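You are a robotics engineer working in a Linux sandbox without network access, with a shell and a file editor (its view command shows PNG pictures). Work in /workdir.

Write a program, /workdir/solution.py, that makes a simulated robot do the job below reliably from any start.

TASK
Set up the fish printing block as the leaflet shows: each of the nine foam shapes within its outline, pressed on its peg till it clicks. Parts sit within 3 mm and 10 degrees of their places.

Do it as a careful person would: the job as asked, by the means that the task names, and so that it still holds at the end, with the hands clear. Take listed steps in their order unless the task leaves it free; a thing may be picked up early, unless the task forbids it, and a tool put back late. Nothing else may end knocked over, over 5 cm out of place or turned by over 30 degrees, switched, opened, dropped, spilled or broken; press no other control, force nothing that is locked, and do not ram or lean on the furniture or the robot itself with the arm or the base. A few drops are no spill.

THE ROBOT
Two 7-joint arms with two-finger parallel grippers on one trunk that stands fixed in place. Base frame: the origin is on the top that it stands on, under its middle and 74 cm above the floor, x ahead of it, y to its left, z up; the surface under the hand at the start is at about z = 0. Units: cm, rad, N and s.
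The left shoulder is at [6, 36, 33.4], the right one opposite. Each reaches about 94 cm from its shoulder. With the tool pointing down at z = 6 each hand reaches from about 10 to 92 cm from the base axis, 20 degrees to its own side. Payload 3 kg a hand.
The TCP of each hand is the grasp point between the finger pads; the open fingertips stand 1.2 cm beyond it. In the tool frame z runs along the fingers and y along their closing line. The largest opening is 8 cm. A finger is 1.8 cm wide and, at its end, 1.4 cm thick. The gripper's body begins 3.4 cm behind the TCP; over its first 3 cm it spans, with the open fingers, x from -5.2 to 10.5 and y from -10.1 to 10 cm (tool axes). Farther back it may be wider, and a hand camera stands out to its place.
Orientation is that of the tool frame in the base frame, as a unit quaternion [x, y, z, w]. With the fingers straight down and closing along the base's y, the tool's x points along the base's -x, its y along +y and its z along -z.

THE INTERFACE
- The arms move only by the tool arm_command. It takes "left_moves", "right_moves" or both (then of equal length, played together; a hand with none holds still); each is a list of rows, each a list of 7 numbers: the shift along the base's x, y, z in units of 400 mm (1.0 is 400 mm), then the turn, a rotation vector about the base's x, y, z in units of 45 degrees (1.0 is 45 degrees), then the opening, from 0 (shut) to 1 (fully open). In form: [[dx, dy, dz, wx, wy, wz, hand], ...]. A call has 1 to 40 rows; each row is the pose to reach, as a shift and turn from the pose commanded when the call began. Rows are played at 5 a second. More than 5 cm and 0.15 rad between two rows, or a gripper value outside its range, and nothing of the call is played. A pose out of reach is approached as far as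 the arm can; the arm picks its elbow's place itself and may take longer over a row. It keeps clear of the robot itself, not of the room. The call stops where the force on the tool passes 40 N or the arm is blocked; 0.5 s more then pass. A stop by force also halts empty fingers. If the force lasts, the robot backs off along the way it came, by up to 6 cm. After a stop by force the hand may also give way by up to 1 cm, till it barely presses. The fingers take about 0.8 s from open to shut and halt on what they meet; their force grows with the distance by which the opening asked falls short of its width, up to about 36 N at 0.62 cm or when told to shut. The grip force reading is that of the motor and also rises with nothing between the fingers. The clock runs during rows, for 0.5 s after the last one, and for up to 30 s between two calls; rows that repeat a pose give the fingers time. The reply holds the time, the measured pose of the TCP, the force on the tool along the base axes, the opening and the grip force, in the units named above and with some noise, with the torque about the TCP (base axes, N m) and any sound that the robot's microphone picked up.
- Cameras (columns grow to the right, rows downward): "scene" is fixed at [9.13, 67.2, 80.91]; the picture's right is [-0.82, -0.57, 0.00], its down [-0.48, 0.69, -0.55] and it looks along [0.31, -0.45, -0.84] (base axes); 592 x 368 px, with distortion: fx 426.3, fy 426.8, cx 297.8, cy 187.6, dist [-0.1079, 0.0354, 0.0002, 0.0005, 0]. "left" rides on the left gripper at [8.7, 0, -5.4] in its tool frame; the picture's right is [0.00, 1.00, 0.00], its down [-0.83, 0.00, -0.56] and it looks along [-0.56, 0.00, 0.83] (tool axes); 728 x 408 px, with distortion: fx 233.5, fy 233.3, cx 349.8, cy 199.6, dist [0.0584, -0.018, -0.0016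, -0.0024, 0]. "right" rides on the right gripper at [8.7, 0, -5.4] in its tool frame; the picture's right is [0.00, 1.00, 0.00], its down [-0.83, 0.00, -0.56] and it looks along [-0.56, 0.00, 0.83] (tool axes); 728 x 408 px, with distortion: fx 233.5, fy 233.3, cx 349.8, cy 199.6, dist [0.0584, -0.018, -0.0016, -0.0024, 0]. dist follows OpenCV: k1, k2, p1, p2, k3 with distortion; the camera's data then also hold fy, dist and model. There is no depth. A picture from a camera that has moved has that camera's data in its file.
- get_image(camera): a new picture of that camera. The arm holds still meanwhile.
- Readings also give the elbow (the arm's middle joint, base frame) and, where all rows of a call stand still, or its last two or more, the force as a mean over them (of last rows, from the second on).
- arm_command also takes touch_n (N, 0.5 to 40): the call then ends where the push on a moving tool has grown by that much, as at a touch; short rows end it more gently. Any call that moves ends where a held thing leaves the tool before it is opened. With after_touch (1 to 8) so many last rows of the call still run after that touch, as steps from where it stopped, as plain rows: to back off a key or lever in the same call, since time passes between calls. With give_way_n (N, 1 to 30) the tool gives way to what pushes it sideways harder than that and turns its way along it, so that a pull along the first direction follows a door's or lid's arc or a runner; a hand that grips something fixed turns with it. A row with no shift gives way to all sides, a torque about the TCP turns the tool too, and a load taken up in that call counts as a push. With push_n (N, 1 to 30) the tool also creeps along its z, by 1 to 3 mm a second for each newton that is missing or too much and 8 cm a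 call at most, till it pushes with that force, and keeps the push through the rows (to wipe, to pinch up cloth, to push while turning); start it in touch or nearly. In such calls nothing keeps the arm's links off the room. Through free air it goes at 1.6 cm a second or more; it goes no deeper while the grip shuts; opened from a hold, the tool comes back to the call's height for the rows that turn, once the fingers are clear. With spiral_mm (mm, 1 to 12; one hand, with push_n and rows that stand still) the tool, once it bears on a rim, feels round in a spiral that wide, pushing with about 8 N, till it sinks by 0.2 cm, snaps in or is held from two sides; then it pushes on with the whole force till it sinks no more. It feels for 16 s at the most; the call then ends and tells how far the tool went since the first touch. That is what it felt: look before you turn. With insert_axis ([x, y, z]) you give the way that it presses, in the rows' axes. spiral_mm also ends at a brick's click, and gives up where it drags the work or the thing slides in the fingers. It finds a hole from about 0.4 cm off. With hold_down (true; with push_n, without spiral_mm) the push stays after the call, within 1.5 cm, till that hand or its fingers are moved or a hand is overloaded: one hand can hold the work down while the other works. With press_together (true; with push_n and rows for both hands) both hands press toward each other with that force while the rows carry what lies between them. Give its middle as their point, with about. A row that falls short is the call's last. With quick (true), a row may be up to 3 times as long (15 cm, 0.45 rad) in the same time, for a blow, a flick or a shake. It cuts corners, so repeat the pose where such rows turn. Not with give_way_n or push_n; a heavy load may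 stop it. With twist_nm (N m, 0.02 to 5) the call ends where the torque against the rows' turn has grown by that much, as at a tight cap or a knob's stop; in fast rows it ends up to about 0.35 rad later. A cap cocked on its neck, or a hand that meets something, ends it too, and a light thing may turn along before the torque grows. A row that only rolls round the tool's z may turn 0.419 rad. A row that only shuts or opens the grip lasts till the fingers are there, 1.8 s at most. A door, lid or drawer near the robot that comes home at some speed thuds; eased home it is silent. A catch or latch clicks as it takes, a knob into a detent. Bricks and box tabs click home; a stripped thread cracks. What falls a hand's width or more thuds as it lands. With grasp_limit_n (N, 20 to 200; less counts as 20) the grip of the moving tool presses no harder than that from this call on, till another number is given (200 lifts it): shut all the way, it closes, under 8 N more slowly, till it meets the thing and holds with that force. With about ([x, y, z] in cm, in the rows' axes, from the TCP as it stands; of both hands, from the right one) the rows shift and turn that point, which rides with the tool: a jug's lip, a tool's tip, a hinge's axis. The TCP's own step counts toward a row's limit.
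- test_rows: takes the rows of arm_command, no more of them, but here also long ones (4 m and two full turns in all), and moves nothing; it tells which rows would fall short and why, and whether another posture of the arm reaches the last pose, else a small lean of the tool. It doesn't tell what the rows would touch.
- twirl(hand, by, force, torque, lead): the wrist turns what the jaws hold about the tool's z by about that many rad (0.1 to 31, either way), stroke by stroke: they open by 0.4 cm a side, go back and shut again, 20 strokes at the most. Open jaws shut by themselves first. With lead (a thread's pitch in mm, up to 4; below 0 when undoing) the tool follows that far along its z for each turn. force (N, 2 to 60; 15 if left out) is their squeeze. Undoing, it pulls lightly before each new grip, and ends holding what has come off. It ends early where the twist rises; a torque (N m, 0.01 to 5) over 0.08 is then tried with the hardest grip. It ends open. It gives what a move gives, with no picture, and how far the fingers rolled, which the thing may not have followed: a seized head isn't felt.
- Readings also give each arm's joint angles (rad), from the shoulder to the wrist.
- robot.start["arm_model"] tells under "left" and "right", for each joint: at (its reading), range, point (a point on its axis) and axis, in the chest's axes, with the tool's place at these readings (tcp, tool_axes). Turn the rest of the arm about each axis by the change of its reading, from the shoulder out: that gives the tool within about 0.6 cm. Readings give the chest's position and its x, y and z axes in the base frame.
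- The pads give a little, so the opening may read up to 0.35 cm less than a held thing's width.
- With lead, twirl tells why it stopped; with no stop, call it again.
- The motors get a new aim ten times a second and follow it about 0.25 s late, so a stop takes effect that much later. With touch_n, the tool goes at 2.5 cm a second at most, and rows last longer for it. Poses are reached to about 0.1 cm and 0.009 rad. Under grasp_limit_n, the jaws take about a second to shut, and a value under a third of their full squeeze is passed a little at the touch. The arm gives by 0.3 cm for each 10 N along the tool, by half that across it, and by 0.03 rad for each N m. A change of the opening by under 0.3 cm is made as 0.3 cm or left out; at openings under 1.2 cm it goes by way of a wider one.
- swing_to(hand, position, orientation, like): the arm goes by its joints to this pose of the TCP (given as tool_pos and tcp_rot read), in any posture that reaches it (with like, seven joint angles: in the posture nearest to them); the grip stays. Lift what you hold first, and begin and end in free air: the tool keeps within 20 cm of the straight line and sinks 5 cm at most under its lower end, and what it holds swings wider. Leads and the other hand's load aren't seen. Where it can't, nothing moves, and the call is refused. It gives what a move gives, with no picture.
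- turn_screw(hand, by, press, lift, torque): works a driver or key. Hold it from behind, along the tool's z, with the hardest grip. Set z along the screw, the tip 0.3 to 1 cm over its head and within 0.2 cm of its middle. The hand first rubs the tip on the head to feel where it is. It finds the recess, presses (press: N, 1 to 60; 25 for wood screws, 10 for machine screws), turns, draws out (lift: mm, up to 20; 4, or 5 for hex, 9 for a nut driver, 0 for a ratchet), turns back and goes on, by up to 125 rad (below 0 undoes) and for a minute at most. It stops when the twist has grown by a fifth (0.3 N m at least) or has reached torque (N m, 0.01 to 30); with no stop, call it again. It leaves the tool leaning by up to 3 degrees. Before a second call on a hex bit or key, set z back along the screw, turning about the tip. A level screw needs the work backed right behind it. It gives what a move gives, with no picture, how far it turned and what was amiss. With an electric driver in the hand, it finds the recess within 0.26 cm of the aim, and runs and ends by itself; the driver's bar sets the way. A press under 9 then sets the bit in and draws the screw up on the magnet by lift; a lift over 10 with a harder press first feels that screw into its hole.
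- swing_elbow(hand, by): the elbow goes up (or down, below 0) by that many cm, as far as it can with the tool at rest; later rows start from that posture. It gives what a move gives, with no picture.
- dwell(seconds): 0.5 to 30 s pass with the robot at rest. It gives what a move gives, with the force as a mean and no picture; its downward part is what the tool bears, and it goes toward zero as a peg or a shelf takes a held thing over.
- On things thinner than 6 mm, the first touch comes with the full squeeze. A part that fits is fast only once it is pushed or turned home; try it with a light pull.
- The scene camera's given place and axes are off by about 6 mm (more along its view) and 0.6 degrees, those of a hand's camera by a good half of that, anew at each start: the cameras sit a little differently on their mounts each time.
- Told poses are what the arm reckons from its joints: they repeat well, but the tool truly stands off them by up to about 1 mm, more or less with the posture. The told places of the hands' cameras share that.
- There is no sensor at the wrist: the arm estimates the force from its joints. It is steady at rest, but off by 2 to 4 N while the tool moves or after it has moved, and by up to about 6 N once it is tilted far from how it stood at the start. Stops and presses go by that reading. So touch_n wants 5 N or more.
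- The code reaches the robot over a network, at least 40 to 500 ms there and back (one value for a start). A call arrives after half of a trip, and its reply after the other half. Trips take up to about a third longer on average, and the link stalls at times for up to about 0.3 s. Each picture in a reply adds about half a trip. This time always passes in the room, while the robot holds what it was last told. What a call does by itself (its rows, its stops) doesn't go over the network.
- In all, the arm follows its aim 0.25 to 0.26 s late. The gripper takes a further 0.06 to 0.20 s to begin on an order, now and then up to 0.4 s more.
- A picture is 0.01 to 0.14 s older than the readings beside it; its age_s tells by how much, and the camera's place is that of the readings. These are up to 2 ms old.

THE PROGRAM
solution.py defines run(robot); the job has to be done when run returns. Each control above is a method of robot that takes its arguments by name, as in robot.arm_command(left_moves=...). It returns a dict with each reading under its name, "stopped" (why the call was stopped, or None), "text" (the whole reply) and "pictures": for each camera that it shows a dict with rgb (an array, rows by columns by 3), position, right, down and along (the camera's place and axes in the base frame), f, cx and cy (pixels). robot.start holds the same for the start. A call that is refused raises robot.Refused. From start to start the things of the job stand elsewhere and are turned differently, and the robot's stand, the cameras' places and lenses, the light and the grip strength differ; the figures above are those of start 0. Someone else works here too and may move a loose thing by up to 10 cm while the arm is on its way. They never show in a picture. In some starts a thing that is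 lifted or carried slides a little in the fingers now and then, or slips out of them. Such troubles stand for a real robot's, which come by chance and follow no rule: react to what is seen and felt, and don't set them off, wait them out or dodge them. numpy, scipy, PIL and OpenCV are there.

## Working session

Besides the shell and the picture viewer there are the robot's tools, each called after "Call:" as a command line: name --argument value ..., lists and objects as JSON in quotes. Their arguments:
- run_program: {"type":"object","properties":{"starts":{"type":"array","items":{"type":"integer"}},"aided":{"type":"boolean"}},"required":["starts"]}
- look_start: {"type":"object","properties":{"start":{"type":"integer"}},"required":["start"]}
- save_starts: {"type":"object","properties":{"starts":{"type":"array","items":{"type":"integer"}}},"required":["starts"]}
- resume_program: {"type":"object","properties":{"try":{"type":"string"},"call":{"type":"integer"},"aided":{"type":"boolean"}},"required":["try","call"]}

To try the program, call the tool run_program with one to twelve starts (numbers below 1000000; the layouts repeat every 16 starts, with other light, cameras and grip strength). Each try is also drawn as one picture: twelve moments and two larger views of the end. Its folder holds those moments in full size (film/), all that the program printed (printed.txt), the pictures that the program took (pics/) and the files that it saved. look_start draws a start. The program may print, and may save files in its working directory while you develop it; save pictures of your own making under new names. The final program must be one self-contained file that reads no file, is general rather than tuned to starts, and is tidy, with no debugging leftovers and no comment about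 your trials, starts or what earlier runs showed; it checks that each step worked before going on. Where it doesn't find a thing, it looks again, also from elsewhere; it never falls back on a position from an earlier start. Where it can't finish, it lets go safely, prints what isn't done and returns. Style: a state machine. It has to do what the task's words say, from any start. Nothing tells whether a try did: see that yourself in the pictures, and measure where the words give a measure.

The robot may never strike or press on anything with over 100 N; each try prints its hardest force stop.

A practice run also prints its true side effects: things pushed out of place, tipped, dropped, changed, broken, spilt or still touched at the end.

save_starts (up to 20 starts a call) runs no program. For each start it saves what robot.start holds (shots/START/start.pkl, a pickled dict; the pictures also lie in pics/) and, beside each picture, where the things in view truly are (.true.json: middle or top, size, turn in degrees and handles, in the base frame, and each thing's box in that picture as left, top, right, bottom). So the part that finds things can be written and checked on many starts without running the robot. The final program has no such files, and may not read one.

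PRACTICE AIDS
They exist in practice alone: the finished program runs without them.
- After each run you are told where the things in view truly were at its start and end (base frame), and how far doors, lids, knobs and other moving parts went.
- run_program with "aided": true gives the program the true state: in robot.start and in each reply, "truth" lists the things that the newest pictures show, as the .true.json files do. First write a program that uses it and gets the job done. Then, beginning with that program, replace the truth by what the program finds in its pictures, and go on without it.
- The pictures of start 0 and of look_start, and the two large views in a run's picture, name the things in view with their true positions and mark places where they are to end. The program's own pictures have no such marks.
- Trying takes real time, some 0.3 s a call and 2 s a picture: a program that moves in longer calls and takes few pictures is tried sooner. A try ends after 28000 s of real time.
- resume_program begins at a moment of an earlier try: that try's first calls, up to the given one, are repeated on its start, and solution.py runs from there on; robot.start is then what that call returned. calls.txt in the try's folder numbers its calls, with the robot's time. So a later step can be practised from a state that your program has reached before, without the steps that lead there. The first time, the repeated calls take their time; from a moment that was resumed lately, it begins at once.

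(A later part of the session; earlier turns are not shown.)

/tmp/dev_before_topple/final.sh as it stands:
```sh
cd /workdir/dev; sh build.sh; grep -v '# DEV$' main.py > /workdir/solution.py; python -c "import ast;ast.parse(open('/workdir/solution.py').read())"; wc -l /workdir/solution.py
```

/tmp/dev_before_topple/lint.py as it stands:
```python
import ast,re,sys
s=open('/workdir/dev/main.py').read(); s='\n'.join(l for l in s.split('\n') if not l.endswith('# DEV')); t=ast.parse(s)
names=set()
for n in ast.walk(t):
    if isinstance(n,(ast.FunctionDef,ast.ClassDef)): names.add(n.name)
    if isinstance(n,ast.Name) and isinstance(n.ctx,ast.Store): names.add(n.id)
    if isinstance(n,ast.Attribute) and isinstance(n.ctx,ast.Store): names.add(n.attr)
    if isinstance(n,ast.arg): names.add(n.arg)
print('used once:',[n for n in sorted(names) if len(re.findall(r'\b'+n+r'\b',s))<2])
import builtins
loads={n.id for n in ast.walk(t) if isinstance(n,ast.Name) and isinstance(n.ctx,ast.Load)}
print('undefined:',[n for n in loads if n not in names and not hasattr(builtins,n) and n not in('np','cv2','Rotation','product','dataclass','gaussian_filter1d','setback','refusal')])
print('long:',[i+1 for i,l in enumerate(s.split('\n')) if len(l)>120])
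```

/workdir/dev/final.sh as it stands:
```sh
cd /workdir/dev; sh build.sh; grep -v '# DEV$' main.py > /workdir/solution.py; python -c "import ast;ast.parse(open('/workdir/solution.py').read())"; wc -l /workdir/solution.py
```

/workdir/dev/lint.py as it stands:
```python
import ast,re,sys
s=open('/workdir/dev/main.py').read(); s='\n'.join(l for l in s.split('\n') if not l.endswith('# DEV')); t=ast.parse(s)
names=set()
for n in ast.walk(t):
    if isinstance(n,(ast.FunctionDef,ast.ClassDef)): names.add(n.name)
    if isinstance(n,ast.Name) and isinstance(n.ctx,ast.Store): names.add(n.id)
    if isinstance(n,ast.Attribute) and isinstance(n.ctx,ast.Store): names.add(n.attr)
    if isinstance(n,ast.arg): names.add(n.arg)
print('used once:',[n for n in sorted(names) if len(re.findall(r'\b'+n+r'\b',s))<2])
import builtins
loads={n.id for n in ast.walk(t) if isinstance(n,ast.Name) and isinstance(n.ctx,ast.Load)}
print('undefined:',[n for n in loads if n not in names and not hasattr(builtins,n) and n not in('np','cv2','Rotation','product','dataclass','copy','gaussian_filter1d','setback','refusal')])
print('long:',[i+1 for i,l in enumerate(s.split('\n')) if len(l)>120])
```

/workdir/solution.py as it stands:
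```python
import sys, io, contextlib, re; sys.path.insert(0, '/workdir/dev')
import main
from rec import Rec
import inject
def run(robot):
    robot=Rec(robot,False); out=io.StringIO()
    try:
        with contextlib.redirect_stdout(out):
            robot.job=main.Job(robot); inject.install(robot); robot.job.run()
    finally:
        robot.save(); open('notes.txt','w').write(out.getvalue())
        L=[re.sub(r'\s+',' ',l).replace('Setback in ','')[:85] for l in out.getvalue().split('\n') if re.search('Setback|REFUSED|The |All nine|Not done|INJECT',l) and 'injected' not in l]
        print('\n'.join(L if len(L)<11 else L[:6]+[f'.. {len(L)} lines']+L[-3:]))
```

```bash
cd /workdir/dev; rm -f scenario.json; cat p1_model.py
```

```text
"""Sets up the fish printing block: nine foam shapes, each pressed on its peg in the leaflet's order.

Units are cm, rad and N. A pose is a 4 x 4 matrix. The frame of a shape has its origin under the
middle of its socket and the axes that the block has once the shape is in place.
"""
from copy import copy
from dataclasses import dataclass
from itertools import product

import cv2
import numpy as np
from scipy.ndimage import gaussian_filter1d
from scipy.spatial.transform import Rotation

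# ---------------------------------------------------------------------------------------------
# Geometry
# ---------------------------------------------------------------------------------------------


def flat_pose(x=0.0, y=0.0, z=0.0, yaw=0.0):
    c, s = np.cos(yaw), np.sin(yaw)
    return np.array([[c, -s, 0, x], [s, c, 0, y], [0, 0, 1, z], [0, 0, 0, 1.0]])


def twist_pose(twist):
    """The pose of a shift (first three numbers) and a rotation vector (last three)."""
    pose = np.eye(4)
    pose[:3, :3] = cv2.Rodrigues(np.array(twist[3:], float))[0]
    pose[:3, 3] = twist[:3]
    return pose


def turn_of(matrix):
    return Rotation.from_matrix(matrix[:3, :3]).as_rotvec()


def inverse(pose):
    result = np.eye(4)
    result[:3, :3] = pose[:3, :3].T
    result[:3, 3] = -pose[:3, :3].T @ pose[:3, 3]
    return result


def carry(pose, points):
    return np.asarray(points, float) @ pose[:3, :3].T + pose[:3, 3]


def raised(pose, height):
    return flat_pose(z=height) @ pose


def yaw_of(pose):
    return np.arctan2(pose[1, 0], pose[0, 0])


def tilt_of(pose):
    return np.arccos(np.clip(pose[2, 2], -1, 1))


def poses_agree(first, second, shift, turn):
    between = inverse(first) @ second
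    return np.linalg.norm(between[:3, 3]) < shift and np.linalg.norm(turn_of(between)) < turn


def wrap(angle, period=2 * np.pi):
    return (angle + period / 2) % period - period / 2


def at_height(points, z):
    points = np.asarray(points, float)
    return np.concatenate([points, np.full(points.shape[:-1] + (1,), z)], axis=-1)


def unit(vectors):
    return vectors / np.maximum(np.linalg.norm(vectors, axis=-1, keepdims=True), 1e-9)


def rectangle(x0, x1, y0, y1):
    return np.array([(x0, y0), (x1, y0), (x1, y1), (x0, y1)], float)


def circle(x, y, radius, corners=24):
    angles = np.arange(corners) * 2 * np.pi / corners
    return np.c_[x + radius * np.cos(angles), y + radius * np.sin(angles)]


def outward_normals(polygon):
    along = unit(np.roll(polygon, -1, axis=0) - polygon)
    return np.c_[along[:, 1], -along[:, 0]]


def grown(polygon, margin):
    after = outward_normals(polygon)
    before = np.roll(after, 1, axis=0)
    return polygon + margin * (before + after) / (1 + (before * after).sum(1))[:, None]


def polygon_distance(polygon, points):
    """How far points lie outside a convex, anticlockwise polygon (below 0: inside)."""
    normals = outward_normals(polygon)
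    return (points[..., :2] @ normals.T - (normals * polygon).sum(1)).max(-1)


def polygon_gap(first, second):
    """How far apart two convex, anticlockwise polygons are at the least (below 0: they overlap)."""
    def beyond(polygon, points):
        normals = outward_normals(polygon)
        return ((points @ normals.T).min(0) - (normals * polygon).sum(1)).max()

    return max(beyond(first, second), beyond(second, first))


def footprint(pose, polygon):
    return carry(pose, at_height(polygon, 0.0))[:, :2]


def hull_of(points):
    """Indices of the points on their convex hull, anticlockwise."""
    return cv2.convexHull(np.float32(np.round(points[:, :2], 3)), returnPoints=False)[:, 0]


def edge_samples(polygon, spacing, inset):
    """Points along a polygon, kept off its corners, with the outward normal at each."""
    points, normals = [], []
    ends = np.roll(polygon, -1, axis=0)
    for start, end, normal in zip(polygon, ends, outward_normals(polygon)):
        length = np.linalg.norm(end - start)
        free = min(inset / length, 0.25)
        count = max(1, int(round(length * (1 - 2 * free) / spacing)))
        share = free + (1 - 2 * free) * (np.arange(count) + 0.5) / count
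        points.append(start + share[:, None] * (end - start))
        normals.append(np.tile(normal, (count, 1)))
    return np.vstack(points), np.vstack(normals)


def solve(residuals, start, spread, noise, rounds=4):
    """Robust Gauss-Newton. Each unknown has a prior about 0 with the given spread (0: fixed)."""
    x = np.array(start, float)
    spread = np.asarray(spread, float)
    free = np.flatnonzero(spread > 0)
    for _ in range(rounds):
        r = residuals(x)
        jacobian = np.array([(residuals(x + 1e-4 * np.eye(len(x))[i]) - r) / 1e-4 for i in free]).T
        scale = max(noise, 1.5 * np.median(np.abs(r)))
        weights = 1 / (1 + (r / (2 * scale)) ** 2) / scale ** 2
        prior = 1 / spread[free] ** 2
        normal = jacobian.T @ (weights[:, None] * jacobian) + np.diag(prior)
        x[free] -= np.linalg.solve(normal, jacobian.T @ (weights * r) + prior * x[free])
    return x


# ---------------------------------------------------------------------------------------------
# The printing set
# ---------------------------------------------------------------------------------------------

BOARD = rectangle(-13.5, 13.5, -8.5, 8.5)
BOARD_HEIGHT = 2.6
PEG_WIDTH, PEG_HEIGHT = 0.9, 0.8
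THICKNESS = 1.7
SEAM_HEIGHT, TOP_INSET = 1.2, 0.12
LEAFLET_WIDTH, LEAFLET_DEPTH, LEAFLET_HEIGHT, LEAFLET_LEAN = 42.0, 19.3, 26.5, 0.5


@dataclass(eq=False)
class Shape:
    """A foam shape. Its tint is (log R/G, log B/G) against the table's; its sides show a swell beyond its outline."""
    name: str
    outline: np.ndarray
    period: float
    tint: tuple
    grips: list
    swell: float = 0.0

    def __post_init__(self):
        self.shown = grown(self.outline, self.swell)
        self.corners = np.vstack([at_height(self.shown, 0.0), at_height(self.shown, SEAM_HEIGHT),
                                  at_height(grown(self.shown, -TOP_INSET), THICKNESS)])
        moments = cv2.moments(np.float32(self.outline))
        self.middle = np.array([moments["m10"] / moments["m00"], moments["m01"] / moments["m00"], THICKNESS / 2])
        sides = outward_normals(self.outline)
        self.normals = np.vstack([at_height(sides, 0.0), (0, 0, -1), (0, 0, 1)])
        self.offsets = np.r_[(sides * self.outline).sum(1), 0.0, THICKNESS]
        self.turns = np.arange(0, 2 * np.pi - 0.01, self.period or np.pi / 9)

    def lowest(self, pose):
        return carry(pose, self.corners)[:, 2].min()

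    def resting_face(self, pose):
        """The normal of the face that the shape falls on when it is let go in this pose."""
        downward = np.maximum(-self.normals @ pose[2, :3], 1e-6)
        return self.normals[((self.offsets - self.normals @ self.middle) / downward).argmin()]

    def settled(self, pose, level):
        """The pose in which the shape comes to rest on a surface at that level."""
        normal = pose[:3, :3] @ self.resting_face(pose)
        turn = unit(np.cross(normal, (0, 0, -1))) * np.arccos(np.clip(-normal[2], -1, 1))
        middle = flat_pose(*carry(pose, self.middle))
        pose = middle @ twist_pose(np.r_[0, 0, 0, turn]) @ inverse(middle) @ pose
        return raised(pose, level - self.lowest(pose))

    def turned_like(self, pose, other):
        """Of the poses in which the shape looks the same, the one nearest to another."""
        between = inverse(pose) @ other
        difference = np.arctan2(between[1, 0] - between[0, 1], between[0, 0] + between[1, 1])
        return pose @ flat_pose(yaw=difference - wrap(difference, self.period) if self.period else difference)


@dataclass(eq=False)
class Place:
    """An outline on the block, with its peg."""
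    shape: Shape
    peg: tuple

    def __post_init__(self):
        self.pose = flat_pose(*self.peg)
        self.outline = self.shape.outline + self.peg


def body_slice(x0, x1, peg):
    """A slice of the fish's body, whose back and belly are parabolas."""
    x = np.linspace(x0, x1, 4)
    half = 2.8 * (1 - (x / 9) ** 2)
    return np.vstack([np.c_[x, -half], np.c_[x, half][::-1]]) - (peg, 0)


def parallelogram(length, height, shear):
    return np.array([(-length - shear, -height), (length - shear, -height),
                     (length + shear, height), (-length + shear, height)]) / 2


# A grip is (direction of the closing line in degrees, shift of the fingers across that line).
FULL, HALF = 2 * np.pi, np.pi
HEAD = Shape("head", body_slice(-8.4, -4.9, -6.2), FULL, (0.61, -0.60), [(0, 0.0), (90, -0.9)], 0.015)
TAIL = Shape("tail", np.array([(-2.1, -1.2), (2.1, -2.7), (2.1, 2.7), (-2.1, 1.2)]), FULL, (0.22, 1.0),
             [(0, 0.0), (90, -1.7)])
YELLOW = Shape("yellow stripe", body_slice(-4.4, -1.7, -3.05), FULL, (-0.06, -1.24), [(90, -0.95), (0, 0.0)])
RED = Shape("red stripe", body_slice(-1.2, 1.2, 0.0), HALF, (1.0, 0.17), [(90, 0.0), (0, 0.0)])
GREEN = Shape("green stripe", body_slice(1.7, 5.6, 3.65), FULL, (-0.98, -0.46), [(90, 1.35), (0, 0.0)], 0.005)
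SMALL_FIN = Shape("small fin", parallelogram(2.8, 2.4, -1.2), HALF, (0.28, 0.43), [(26.6, -0.45), (90, 0.0)], 0.012)
LARGE_FIN = Shape("large fin", parallelogram(4.6, 2.6, 1.4), HALF, (-1.17, 0.22), [(-28.3, 0.65), (90, 0.0)], 0.008)
BUBBLE = Shape("bubble", circle(0, 0, 1.3), 0.0, (-0.72, 0.84), [(0, 0.0)], 0.022)
SHAPES = [HEAD, TAIL, YELLOW, RED, GREEN, SMALL_FIN, LARGE_FIN, BUBBLE]

# In the order of the leaflet's steps.
PLACES = [Place(HEAD, (-6.2, 0.0)), Place(TAIL, (8.2, 0.0)), Place(YELLOW, (-3.05, 0.0)), Place(RED, (0.0, 0.0)),
          Place(GREEN, (3.65, 0.0)), Place(SMALL_FIN, (0.4, -4.6)), Place(LARGE_FIN, (0.4, 4.7)),
          Place(BUBBLE, (-11.0, 3.1)), Place(BUBBLE, (-7.8, 5.8))]
```

```bash
cd /workdir/dev; cat p2_vision.py; sed -n 312,332p p5_job.py
```

```text
# ---------------------------------------------------------------------------------------------
# Seeing
# ---------------------------------------------------------------------------------------------

PLAIN_TINTS = [(0.0, 0.0), (0.0, -0.15), (0.08, -0.3), (-0.24, 0.22), (-0.33, 0.33), (0.0, 0.15), (0.12, -0.08)]
WORK_AREA = (0.0, 80.0, -70.0, 70.0)
PLAN_CELL = 0.4


class View:
    """A picture, with the pose of the tool and of the camera on it."""

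    def __init__(self, picture, tool, mount, table_tint=None):
        self.rgb = np.asarray(picture["rgb"], np.float32)
        self.tool, self.pose = tool, tool @ mount
        self.focal = np.array([picture["f"], picture.get("fy", picture["f"])])
        self.centre = np.array([picture["cx"], picture["cy"]])
        self.distortion = np.array(picture.get("dist", np.zeros(5)), float)
        self.size = np.array(self.rgb.shape[1::-1])
        self.grey = np.log(self.rgb[..., :2].mean(2) + 5)
        smooth = np.log(cv2.GaussianBlur(self.rgb, (0, 0), 0.7) + 3)
        self.tint = smooth[..., [0, 2]] - smooth[..., [1]]
        self.table_tint = self.measure_table_tint() if table_tint is None else table_tint
        self.tint -= np.float32(self.table_tint)
        tints = np.float32([shape.tint for shape in SHAPES] + PLAIN_TINTS)
        self.labels = (self.tint @ tints.T - (tints ** 2).sum(1) / 2).argmax(2)

    @property
    def eye(self):
        return self.pose[:3, 3]

    def project(self, points, pose=None):
        local = carry(inverse(self.pose if pose is None else pose), points)
        depth = np.maximum(local[..., 2], 0.2)
        x, y = local[..., 0] / depth, local[..., 1] / depth
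        k1, k2, p1, p2, k3 = self.distortion
        r2 = np.minimum(x * x + y * y, 3.6)
        gain = 1 + r2 * (k1 + r2 * (k2 + r2 * k3))
        return np.stack([x * gain + 2 * p1 * x * y + p2 * (r2 + 2 * x * x),
                         y * gain + 2 * p2 * x * y + p1 * (r2 + 2 * y * y)], -1) * self.focal + self.centre

    def ray(self, pixel):
        matrix = np.array([[self.focal[0], 0, self.centre[0]], [0, self.focal[1], self.centre[1]], [0, 0, 1]])
        x, y = cv2.undistortPoints(np.array([[pixel]], float), matrix, self.distortion).ravel()
        return unit(self.pose[:3, :3] @ (x, y, 1))

    def on_plane(self, pixel, z):
        ray = self.ray(pixel)
        return self.eye + ray * (z - self.eye[2]) / min(ray[2], -1e-3)

    def colour_of(self, shape):
        return np.uint8(self.labels == SHAPES.index(shape))

    def shows(self, pixels, border=3):
        return ((pixels >= border) & (pixels <= self.size - 1 - border)).all(-1)

    def scale_at(self, point):
        """Pixels for each cm at that point."""
        return self.focal[0] / max(carry(inverse(self.pose), point)[2], 1.0)

    @staticmethod
    def sample(image, pixels, method=cv2.INTER_LINEAR):
        grid = np.float32(pixels).reshape(len(pixels), -1, 2)
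        values = cv2.remap(image, grid, None, method, borderMode=cv2.BORDER_REPLICATE)
        return values.reshape(pixels.shape[:-1] + image.shape[2:])

    def plan_of(self, image, z, cell):
        """The image redrawn over the work area at height z (rows along y, columns along x)."""
        x0, x1, y0, y1 = WORK_AREA
        grid = np.stack(np.meshgrid(np.arange(x0, x1, cell), np.arange(y0, y1, cell)), -1)
        pixels = self.project(at_height(grid, z))
        return self.sample(image, pixels), self.shows(pixels)

    def measure_table_tint(self):
        tint, shown = self.plan_of(self.tint, 0.0, 1.0)
        tint = tint[shown]
        warmth = tint[:, 0] - tint[:, 1]
        return np.median(tint[warmth > 0.6 * np.percentile(warmth, 75)], axis=0)

    def profiles(self, image, pixels, normals, offsets):
        """The image along each normal, as a mean over three lines side by side."""
        sideways = normals[:, ::-1] * (1, -1)
        line = pixels[:, None] + offsets[None, :, None] * normals[:, None]
        return sum(self.sample(image, line + step * sideways[:, None], cv2.INTER_CUBIC) for step in (-1, 0, 1)) / 3

    def project_edges(self, points, tangents, outward):
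        """Pixels of points on edges, with the edges' outward normals in the picture."""
        pixels = self.project(points)
        along = unit(self.project(points + 0.02 * tangents) - pixels)
        normals = along[:, ::-1] * (1, -1)
        signs = np.sign(((self.project(points + 0.02 * outward) - pixels) * normals).sum(1))
        return pixels, normals * np.where(signs == 0, 1, signs)[:, None]


PROFILE_STEP = 0.25


def strongest(response, offsets, reach):
    """Offset and height of each row's peak within reach; the height is 0 where it has none."""
    inside = np.abs(offsets) <= reach + PROFILE_STEP
    response, offsets = response[:, inside], offsets[inside]
    best = response.argmax(1)
    index = np.clip(best, 1, len(offsets) - 2)
    before, peak, after = (response[np.arange(len(best)), index + k] for k in (-1, 0, 1))
    shift = np.clip(0.5 * (before - after) / np.minimum(before - 2 * peak + after, -1e-9), -1, 1)
    return offsets[index] + PROFILE_STEP * shift, np.where(best == index, peak, 0.0)


def profile_offsets(reach):
    return np.arange(-reach - 3.5, reach + 3.51, PROFILE_STEP)


def best_template(plan, inner, outers, yaws, span=WORK_AREA[:2]):
    """The score and the flat pose at which a plan is highest at the inner points against each set of outer ones."""
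    first, last = (int((x - WORK_AREA[0]) / PLAN_CELL) for x in span)

    def means(points, yaw):
        cells = np.round(points @ flat_pose(yaw=yaw)[:2, :2].T / PLAN_CELL).astype(int)
        half = np.abs(cells).max(0)
        kernel = np.zeros(2 * half[::-1] + 1, np.float32)
        np.add.at(kernel, tuple((cells + half).T[::-1]), 1 / len(points))
        return cv2.filter2D(np.float32(plan), -1, kernel, borderType=cv2.BORDER_REPLICATE)[:, first:last]

    best = (-np.inf, None)
    for yaw in yaws:
        against = np.array([means(outer, yaw) for outer in outers])
        _, score, _, (column, row) = cv2.minMaxLoc(means(inner, yaw) - (against.max(0) + against.mean(0)) / 2)
        if score > best[0]:
            x, y = WORK_AREA[0] + (first + column) * PLAN_CELL, WORK_AREA[2] + row * PLAN_CELL
            best = (score, flat_pose(x, y, 0, yaw))
    return best


def find_block(view):
    """The block's rough pose, but for a half turn: a rectangle more yellow than the table."""
    balanced = view.rgb * np.float32(np.exp([0.24 - view.table_tint[0], 0, -0.22 - view.table_tint[1]]))
    yellow = cv2.GaussianBlur(balanced[..., :2].mean(2) - balanced[..., 2], (0, 0), 1.0)
    plan, shown = view.plan_of(yellow, 0.0, 1.0)
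    wood = np.clip(np.log(np.maximum(yellow, 1) / max(np.median(plan[shown]), 1)), -0.4, 0.9)
    wood[view.labels < len(SHAPES)] = 0
    plan, shown = view.plan_of(wood, BOARD_HEIGHT, PLAN_CELL)
    points, normals = edge_samples(BOARD, 0.4, 1.0)
    inner, outer = (np.vstack([points + normals * depth * side for depth in (0.6, 1.0, 1.5)]) for side in (-1, 1))
    score, pose = best_template(plan * shown, inner, [outer], np.radians(np.arange(0, 180, 2.5)))
    return raised(pose, BOARD_HEIGHT) if score > 0.3 else None


def find_leaflet(views):
    """The pose of the leaflet's front edge (x points into it): a white strip with table before and beside it."""
    plans = []
    for view in views:
        white = np.clip((view.tint[..., 1] - view.tint[..., 0] - 0.1) / 0.25, 0, 1)
        white[view.labels < len(SHAPES)] = 0
        plan, shown = view.plan_of(white, 0.0, PLAN_CELL)
        plans.append((plan * shown, shown))
    total, count = np.sum(plans, axis=0)
    plan = total / np.maximum(count, 1)
    depths, along = (0.3, 0.7, 1.1), np.arange(0.2, LEAFLET_WIDTH, 0.4) - LEAFLET_WIDTH / 2
    strip = np.array([(x, y) for x in depths for y in along])
    beside = np.array([(x, LEAFLET_WIDTH / 2 + y) for x in depths for y in np.arange(0.3, 4, 0.4)])
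    score, pose = best_template(plan, strip, [strip * (-1, 1), beside, beside * (1, -1)],
                                np.radians(np.arange(-40, 41, 1.5)), (30.0, 68.0))
    return pose if score > 0.4 else None


class BlockMarks:
    """What can be seen of the block: the outlines that are still free, and its rim."""

    def __init__(self, covered=()):
        self.covered = list(covered)
        lines = [edge_samples(place.outline, 0.25, 0.0) for place in PLACES if place not in covered]
        rim = edge_samples(BOARD - 0.07 * np.sign(BOARD), 1.0, 0.6)
        self.points = at_height(np.vstack([points for points, _ in lines] + [rim[0]]), 0.0)
        self.outward = at_height(np.vstack([normals for _, normals in lines] + [rim[1]]), 0.0)
        self.on_rim = np.arange(len(self.points)) >= len(self.points) - len(rim[0])
        self.weights = np.where(self.on_rim, 0.4, 1.0)

    def search(self, view, pose, reach):
        """The pose within reach that puts the outlines on dark lines and the shapes on their colours, and its score."""
        dark = np.clip(cv2.morphologyEx(view.grey, cv2.MORPH_BLACKHAT, np.ones((5, 5))), 0, 0.12)
        dark[view.labels < len(SHAPES)] = 0
        dark = cv2.GaussianBlur(dark, (0, 0), 1.2) - cv2.GaussianBlur(dark, (0, 0), 5.0)
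        cues = [(dark, self.points[~self.on_rim][::2])]
        for place in self.covered:
            top = edge_samples(grown(place.outline, -0.2), 1.0, 0.0)[0]
            cues.append((cv2.GaussianBlur(np.float32(view.colour_of(place.shape)), (0, 0), 1.5) * 0.1,
                         at_height(top, THICKNESS)))
        steps = np.linspace(-reach, reach, 2 * int(np.ceil(reach / 0.12)) + 1)
        shifts = at_height(np.stack(np.meshgrid(steps, steps), -1).reshape(-1, 2), 0.0)
        best = (-np.inf, pose)
        for yaw in np.linspace(-0.06, 0.06, 7):
            turned = pose @ flat_pose(yaw=yaw)
            scores = sum(view.sample(image, view.project(carry(turned, points) + shifts[:, None])).sum(1)
                         for image, points in cues if len(points))
            if scores.max() > best[0]:
                best = (scores.max(), flat_pose(*shifts[scores.argmax()]) @ turned)
        return best

    def match(self, view, pose, reach):
        """Which marks are in plain sight, which were found, and where, with their normals."""
        outward = self.outward @ pose[:3, :3].T
        pixels, normals = view.project_edges(carry(pose, self.points), np.cross(pose[:3, 2], outward), outward)
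        offsets = profile_offsets(reach)
        grey = view.profiles(view.grey, pixels, normals, offsets)
        width = 1.0 / PROFILE_STEP
        ridge = gaussian_filter1d(grey, width, axis=1, order=2, mode="nearest") * width ** 2
        step = -gaussian_filter1d(grey, width, axis=1, order=1, mode="nearest") * width
        shift, strength = strongest(np.where(self.on_rim[:, None], step * 0.3, ridge), offsets, reach)
        sides = pixels[:, None] + np.array([-3.0, 3.0])[:, None] * normals[:, None]
        woody = np.linalg.norm(view.sample(view.tint, sides) - (0.01, -0.12), axis=-1) < 0.24
        clear = woody.all(1) & view.shows(pixels, 6)
        return clear, clear & (strength > 0.012), pixels + shift[:, None] * normals, normals

    def misfit(self, view, pose, match, camera=None):
        _, found, pixels, normals = match
        off = view.project(carry(pose, self.points[found]), camera) - pixels[found]
        return (off * normals[found]).sum(1) * self.weights[found]

    def track(self, view, pose, spread, reaches=(3.0, 2.0, 1.5)):
        """The block's pose fitted to one picture, or None if its marks do not fit."""
        twist = np.zeros(6)
        for reach in reaches:
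            match = self.match(view, pose @ twist_pose(twist), reach)
            if match[1].sum() < 20:
                return None
            twist = solve(lambda x: self.misfit(view, pose @ twist_pose(x), match), twist, spread, 0.25)
        fitted = pose @ twist_pose(twist)
        close = (np.abs(self.misfit(view, fitted, match)) < 0.5).sum()
        return fitted if close >= max(20, 0.6 * match[0].sum()) else None


def calibrate(views, poses, marks, mount):
    """The camera's mount and the block's pose that fit several pictures, with the misfit in pixels."""
    matches = [marks.match(view, pose, 1.5) for view, pose in zip(views, poses)]
    start = flat_pose(*poses[0][:3, 3], yaw_of(poses[0]))

    def residuals(x):
        block, camera = start @ twist_pose(x[6:]), mount @ twist_pose(x[:6])
        return np.concatenate([marks.misfit(view, block, match, view.tool @ camera)
                               for view, match in zip(views, matches)])

    spread = [0.06] * 3 + [0.001] * 3 + [1, 1, 1, 0.0003, 0.0003, 0.1]
    x = solve(residuals, np.zeros(12), spread, 0.4, rounds=8)
    return mount @ twist_pose(x[:6]), start @ twist_pose(x[6:]), np.percentile(np.abs(residuals(x)), 80)


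COMPASS = circle(0, 0, 1.0, 36)


@dataclass(eq=False)
class Patch:
    """A patch of a shape's colour, with how far it reaches in each direction of the compass."""
    area: float
    middle: np.ndarray
    extents: np.ndarray
    whole: bool


def patches_of(view, shape, known=()):
    """The patches of a shape's colour, but for what shapes in the known poses account for."""
    mask = view.colour_of(shape)
    for pose in known:
        pixels = view.project(carry(pose, shape.corners))
        outline = np.int32(np.round(pixels[hull_of(pixels)]))
        cv2.polylines(cv2.fillConvexPoly(mask, outline, 0), [outline], True, 0, 4)
    mask = cv2.morphologyEx(mask, cv2.MORPH_OPEN, np.ones((3, 3), np.uint8))
    mask = cv2.morphologyEx(mask, cv2.MORPH_CLOSE, np.ones((3, 3), np.uint8))
    patches = []
    for contour in cv2.findContours(mask, cv2.RETR_EXTERNAL, cv2.CHAIN_APPROX_NONE)[0]:
        points = contour[:, 0].astype(float)
        area = cv2.contourArea(contour)
        if area >= 20:
            extents = (points @ COMPASS.T).max(0) + 0.4
            patches.append(Patch(area, points.mean(0), extents, bool(view.shows(points, 1).all())))
    return patches


def silhouette_misfit(view, shape, pose, patch):
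    return (view.project(carry(pose, shape.corners)) @ COMPASS.T).max(0) - patch.extents


def silhouette_error(view, shape, pose, patch):
    """How badly the shape's silhouette misses the patch: under 1, it fits."""
    misfit, scale = silhouette_misfit(view, shape, pose, patch), view.scale_at(pose[:3, 3])
    return max(np.std(misfit) / (0.9 + 0.05 * scale), abs(np.mean(misfit)) / (2.5 + 0.1 * scale))


def fit_lying(view, shape, patch, z):
    """The pose of a shape lying flat at height z that fits a patch best."""
    x, y, _ = view.on_plane(patch.middle, z + THICKNESS / 2)
    starts = []
    for yaw in np.arange(0, max(shape.period, 0.1), np.pi / 18):
        pose = flat_pose(x, y, z, yaw)
        misfit = silhouette_misfit(view, shape, pose, patch)
        starts.append((np.std(misfit - COMPASS @ (2 * COMPASS.T @ misfit / len(COMPASS))), yaw))
    costs = np.array([cost for cost, _ in starts])
    minima = sorted(start for start, before, after in zip(starts, np.roll(costs, 1), np.roll(costs, -1))
                    if start[0] <= min(before, after))
    poses = []
    for _, yaw in minima[:3]:
        start = flat_pose(x, y, z, yaw)
        twist = solve(lambda t: silhouette_misfit(view, shape, start @ twist_pose(t), patch), np.zeros(6),
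                      [3, 3, 0, 0, 0, 0.5 * bool(shape.period)], 1.0, rounds=3)
        poses.append(start @ twist_pose(twist))
    return min(poses, key=lambda pose: np.std(silhouette_misfit(view, shape, pose, patch)))


def edge_marks(view, shape, pose):
    """Points on the shape's silhouette and on the seam under its top layer, their tangents, and which are seam."""
    pixels, eye = view.project(carry(pose, shape.corners)), carry(inverse(pose), view.eye)
    hull = hull_of(pixels)
    points, tangents = [], []
    for first, second in zip(hull, np.roll(hull, -1)):
        start, edge = shape.corners[first], shape.corners[second] - shape.corners[first]
        facing = abs(unit(eye - start - edge / 2) @ np.cross(unit(edge), (0, 0, 1)))
        # A side seen at a grazing angle mirrors the ground, which blurs its lower edge.
        if start[2] == edge[2] == 0 < eye[2] and 0.03 < facing < 0.2:
            continue
        length = np.linalg.norm(pixels[second] - pixels[first])
        free = min(2.5 / length, 0.25)
        count = int(np.ceil(length * (1 - 2 * free) / 3))
        points.append(start + np.outer(free + (1 - 2 * free) * (np.arange(count) + 0.5) / count, edge))
        tangents.append(np.tile(unit(edge), (count, 1)))
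    rim, outward = edge_samples(shape.shown, 0.15, 0.2)
    seam, outward = at_height(rim - TOP_INSET / 2 * outward, SEAM_HEIGHT), at_height(outward, 0.0)
    rays = unit(eye - seam)
    shown = ((rays * outward).sum(1) * SEAM_HEIGHT * view.scale_at(pose[:3, 3]) > 4) & (rays[:, 2] > 0.2)
    points = np.vstack(points + [seam[shown]])
    tangents = np.vstack(tangents + [np.cross((0, 0, 1), outward[shown])])
    return points, tangents, np.arange(len(points)) >= len(points) - shown.sum()


def match_edges(view, shape, pose, reach):
    """Finds the shape's edges: its points on them, their pixels and normals, and how many were looked for."""
    points, tangents, on_seam = edge_marks(view, shape, pose)
    outward = (points - shape.middle) @ pose[:3, :3].T
    pixels, normals = view.project_edges(carry(pose, points), tangents @ pose[:3, :3].T, outward)
    offsets = profile_offsets(reach)
    colours = np.maximum(view.profiles(view.rgb, pixels, normals, offsets), 0)
    light = 100 * (colours / 100) ** 1.8
    margin, width = int(3 / PROFILE_STEP), 1.0 / PROFILE_STEP
    change = unit(light[:, -margin:].mean(1) - light[:, :margin].mean(1))
    step = (gaussian_filter1d(light, 0.8 * width, axis=1, order=1, mode="nearest") * width * change[:, None]).sum(2)
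    ridge = gaussian_filter1d(np.log(colours.sum(2) + 10), width, axis=1, order=2, mode="nearest") * width ** 2
    shift, strength = strongest(np.where(on_seam[:, None], 75 * ridge, step), offsets, reach)
    pixels = pixels + shift[:, None] * normals
    own = np.float32(view.colour_of(shape))
    within, beyond = (view.sample(own, pixels + side * normals) > 0.5 for side in (-2.5, 3.0))
    found = within & (on_seam | ~beyond) & (strength > 1.0) & view.shows(pixels)
    return points[found], pixels[found], normals[found], len(points)


def fit_edges(views, shape, start, spread):
    """Refines a pose on the shape's edges. Gives the share of the edges that fit it, and the pose."""
    twist = np.zeros(6)
    spread = np.multiply(spread, [1, 1, 1, 1, 1, bool(shape.period)])
    for reach in (4.0, 3.0, 2.0, 1.5):
        matches = [match_edges(view, shape, start @ twist_pose(twist), reach) for view in views]
        if sum(len(match[0]) for match in matches) < 12:
            return 0.0, start

        def residuals(x):
            return np.concatenate([((view.project(carry(start @ twist_pose(x), points)) - pixels) * normals).sum(1)
                                   for view, (points, pixels, normals, _) in zip(views, matches)])

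        twist = solve(residuals, twist, spread, 0.4, rounds=3)
    return (np.abs(residuals(twist)) < 0.8).sum() / sum(match[3] for match in matches), start @ twist_pose(twist)


def best_fit(views, shape, starts, spread):
    return max((fit_edges(views, shape, start, spread) for start in starts), key=lambda fit: fit[0])


def shows_at(view, shape, pose):
    """From 0 to 1: how well the shape's colour fills its top and keeps within its silhouette, give or take 3 mm."""
    rim, outward = edge_samples(shape.outline, 0.2, 0.5)
    inside = view.project(carry(pose, at_height(rim - (TOP_INSET + 0.3) * outward, THICKNESS)))
    corners = view.project(carry(pose, shape.corners))
    rim, outward = edge_samples(corners[hull_of(corners)], 1.0, 0.0)
    outside = rim + 0.3 * view.scale_at(pose[:3, 3]) * outward
    own = np.float32(view.colour_of(shape))
    return min(view.sample(own, inside).mean(), 1 - view.sample(own, outside).mean())


def socket_doubt(view, shape, pose):
    """From 0 to 1: whether the picture lacks a socket under the shape, or shows one in its top."""
    eye = unit(carry(inverse(pose), view.eye) - shape.middle)
    if abs(eye[2]) < 0.3:
        return 0.0
    height = THICKNESS * (eye[2] > 0)
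    hole, around = (view.sample(view.grey, view.project(carry(pose, at_height(circle(0, 0, radius), height))))
                    for radius in (0.22, 0.8))
    darkness = np.clip((np.median(around) - np.median(hole) - 0.05) / 0.2, 0, 1)
    return darkness if eye[2] > 0 else 1 - darkness


def fit_tumbled(views, shape, patches):
    """The pose of a shape that lies any way up, from its patches in several pictures, with its edges' share."""
    rays = [view.ray(patch.middle) for view, patch in zip(views, patches)]
    across = [np.eye(3) - np.outer(ray, ray) for ray in rays]
    middle = np.linalg.solve(sum(across), sum(matrix @ view.eye for matrix, view in zip(across, views)))

    def misfits(pose):
        return np.array([silhouette_misfit(view, shape, pose, patch) for view, patch in zip(views, patches)])

    def residuals(pose):
        misfit = misfits(pose).ravel()
        return misfit - np.clip(np.median(misfit), -1.5, 1.5)

    def refined(start):
        twist = solve(lambda x: residuals(start @ twist_pose(x)), np.zeros(6), [1] * 3 + [0.4] * 3, 0.7, rounds=8)
        return start @ twist_pose(twist)

    def shape_misfit(pose):
        misfit = misfits(pose)
        return np.abs(misfit - misfit @ COMPASS @ COMPASS.T * 2 / len(COMPASS)).mean()

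    starts = [flat_pose(*middle) @ twist_pose(np.r_[0, 0, 0, turn]) @ flat_pose(*-shape.middle)
              for turn in Rotation.random(1000, 0).as_rotvec()]
    poses = sorted(map(refined, sorted(starts, key=shape_misfit)[:16]), key=lambda pose: np.abs(residuals(pose)).mean())
    overturned = flat_pose(z=THICKNESS) @ twist_pose([0, 0, 0, np.pi, 0, 0])
    distinct = []
    for pose in poses:
        for twin in (pose, pose @ overturned):
            if not any(poses_agree(shape.turned_like(inverse(other) @ twin, np.eye(4)), np.eye(4), 0.4, 0.2)
                       for other in distinct):
                distinct.append(twin)
    fits = [fit_edges(views, shape, pose, [0.5] * 3 + [0.2] * 3) for pose in distinct[:6]]
    return max(fits, key=lambda fit: fit[0] - 0.3 * np.mean([socket_doubt(view, shape, fit[1]) for view in views]))
        arm.set_opening(0.0)
        stopped = abs(arm.opening - PEG_WIDTH) > 0.3 or arm.move(flat_pose(*shift) @ tool, step=0.3)["stopped"]
        arm.set_opening(PEG_OPENING)
        if stopped:
            raise Setback("the block has not come along")
        self.table.block = flat_pose(*shift) @ self.table.block
        self.checked(arm.rise(SWING_HEIGHT - arm.pose[2, 3]))
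        arm.set_opening(FULL_OPENING)
        return self.locate

    # States: fetching a part

    def choose(self):
        if not self.to_do:
            return self.inspect
        self.effort += 1
        if self.effort > MOST_EFFORT:
            return self.finish
        parts = [part for part in self.table.loose if part.shape is self.place.shape]
        if not parts:
            return self.search
```

```bash
cd /workdir; sh dev/final.sh; python dev/lint.py; grep -n "DEV\|open(\|truth\|pickle" solution.py; cp solution.py dev/candidate_038.py; md5sum solution.py
```

```text
2067 /workdir/solution.py
used once: []
undefined: []
long: []
ce60a4a7f9dad1275d352612bb46ff2b  solution.py
```

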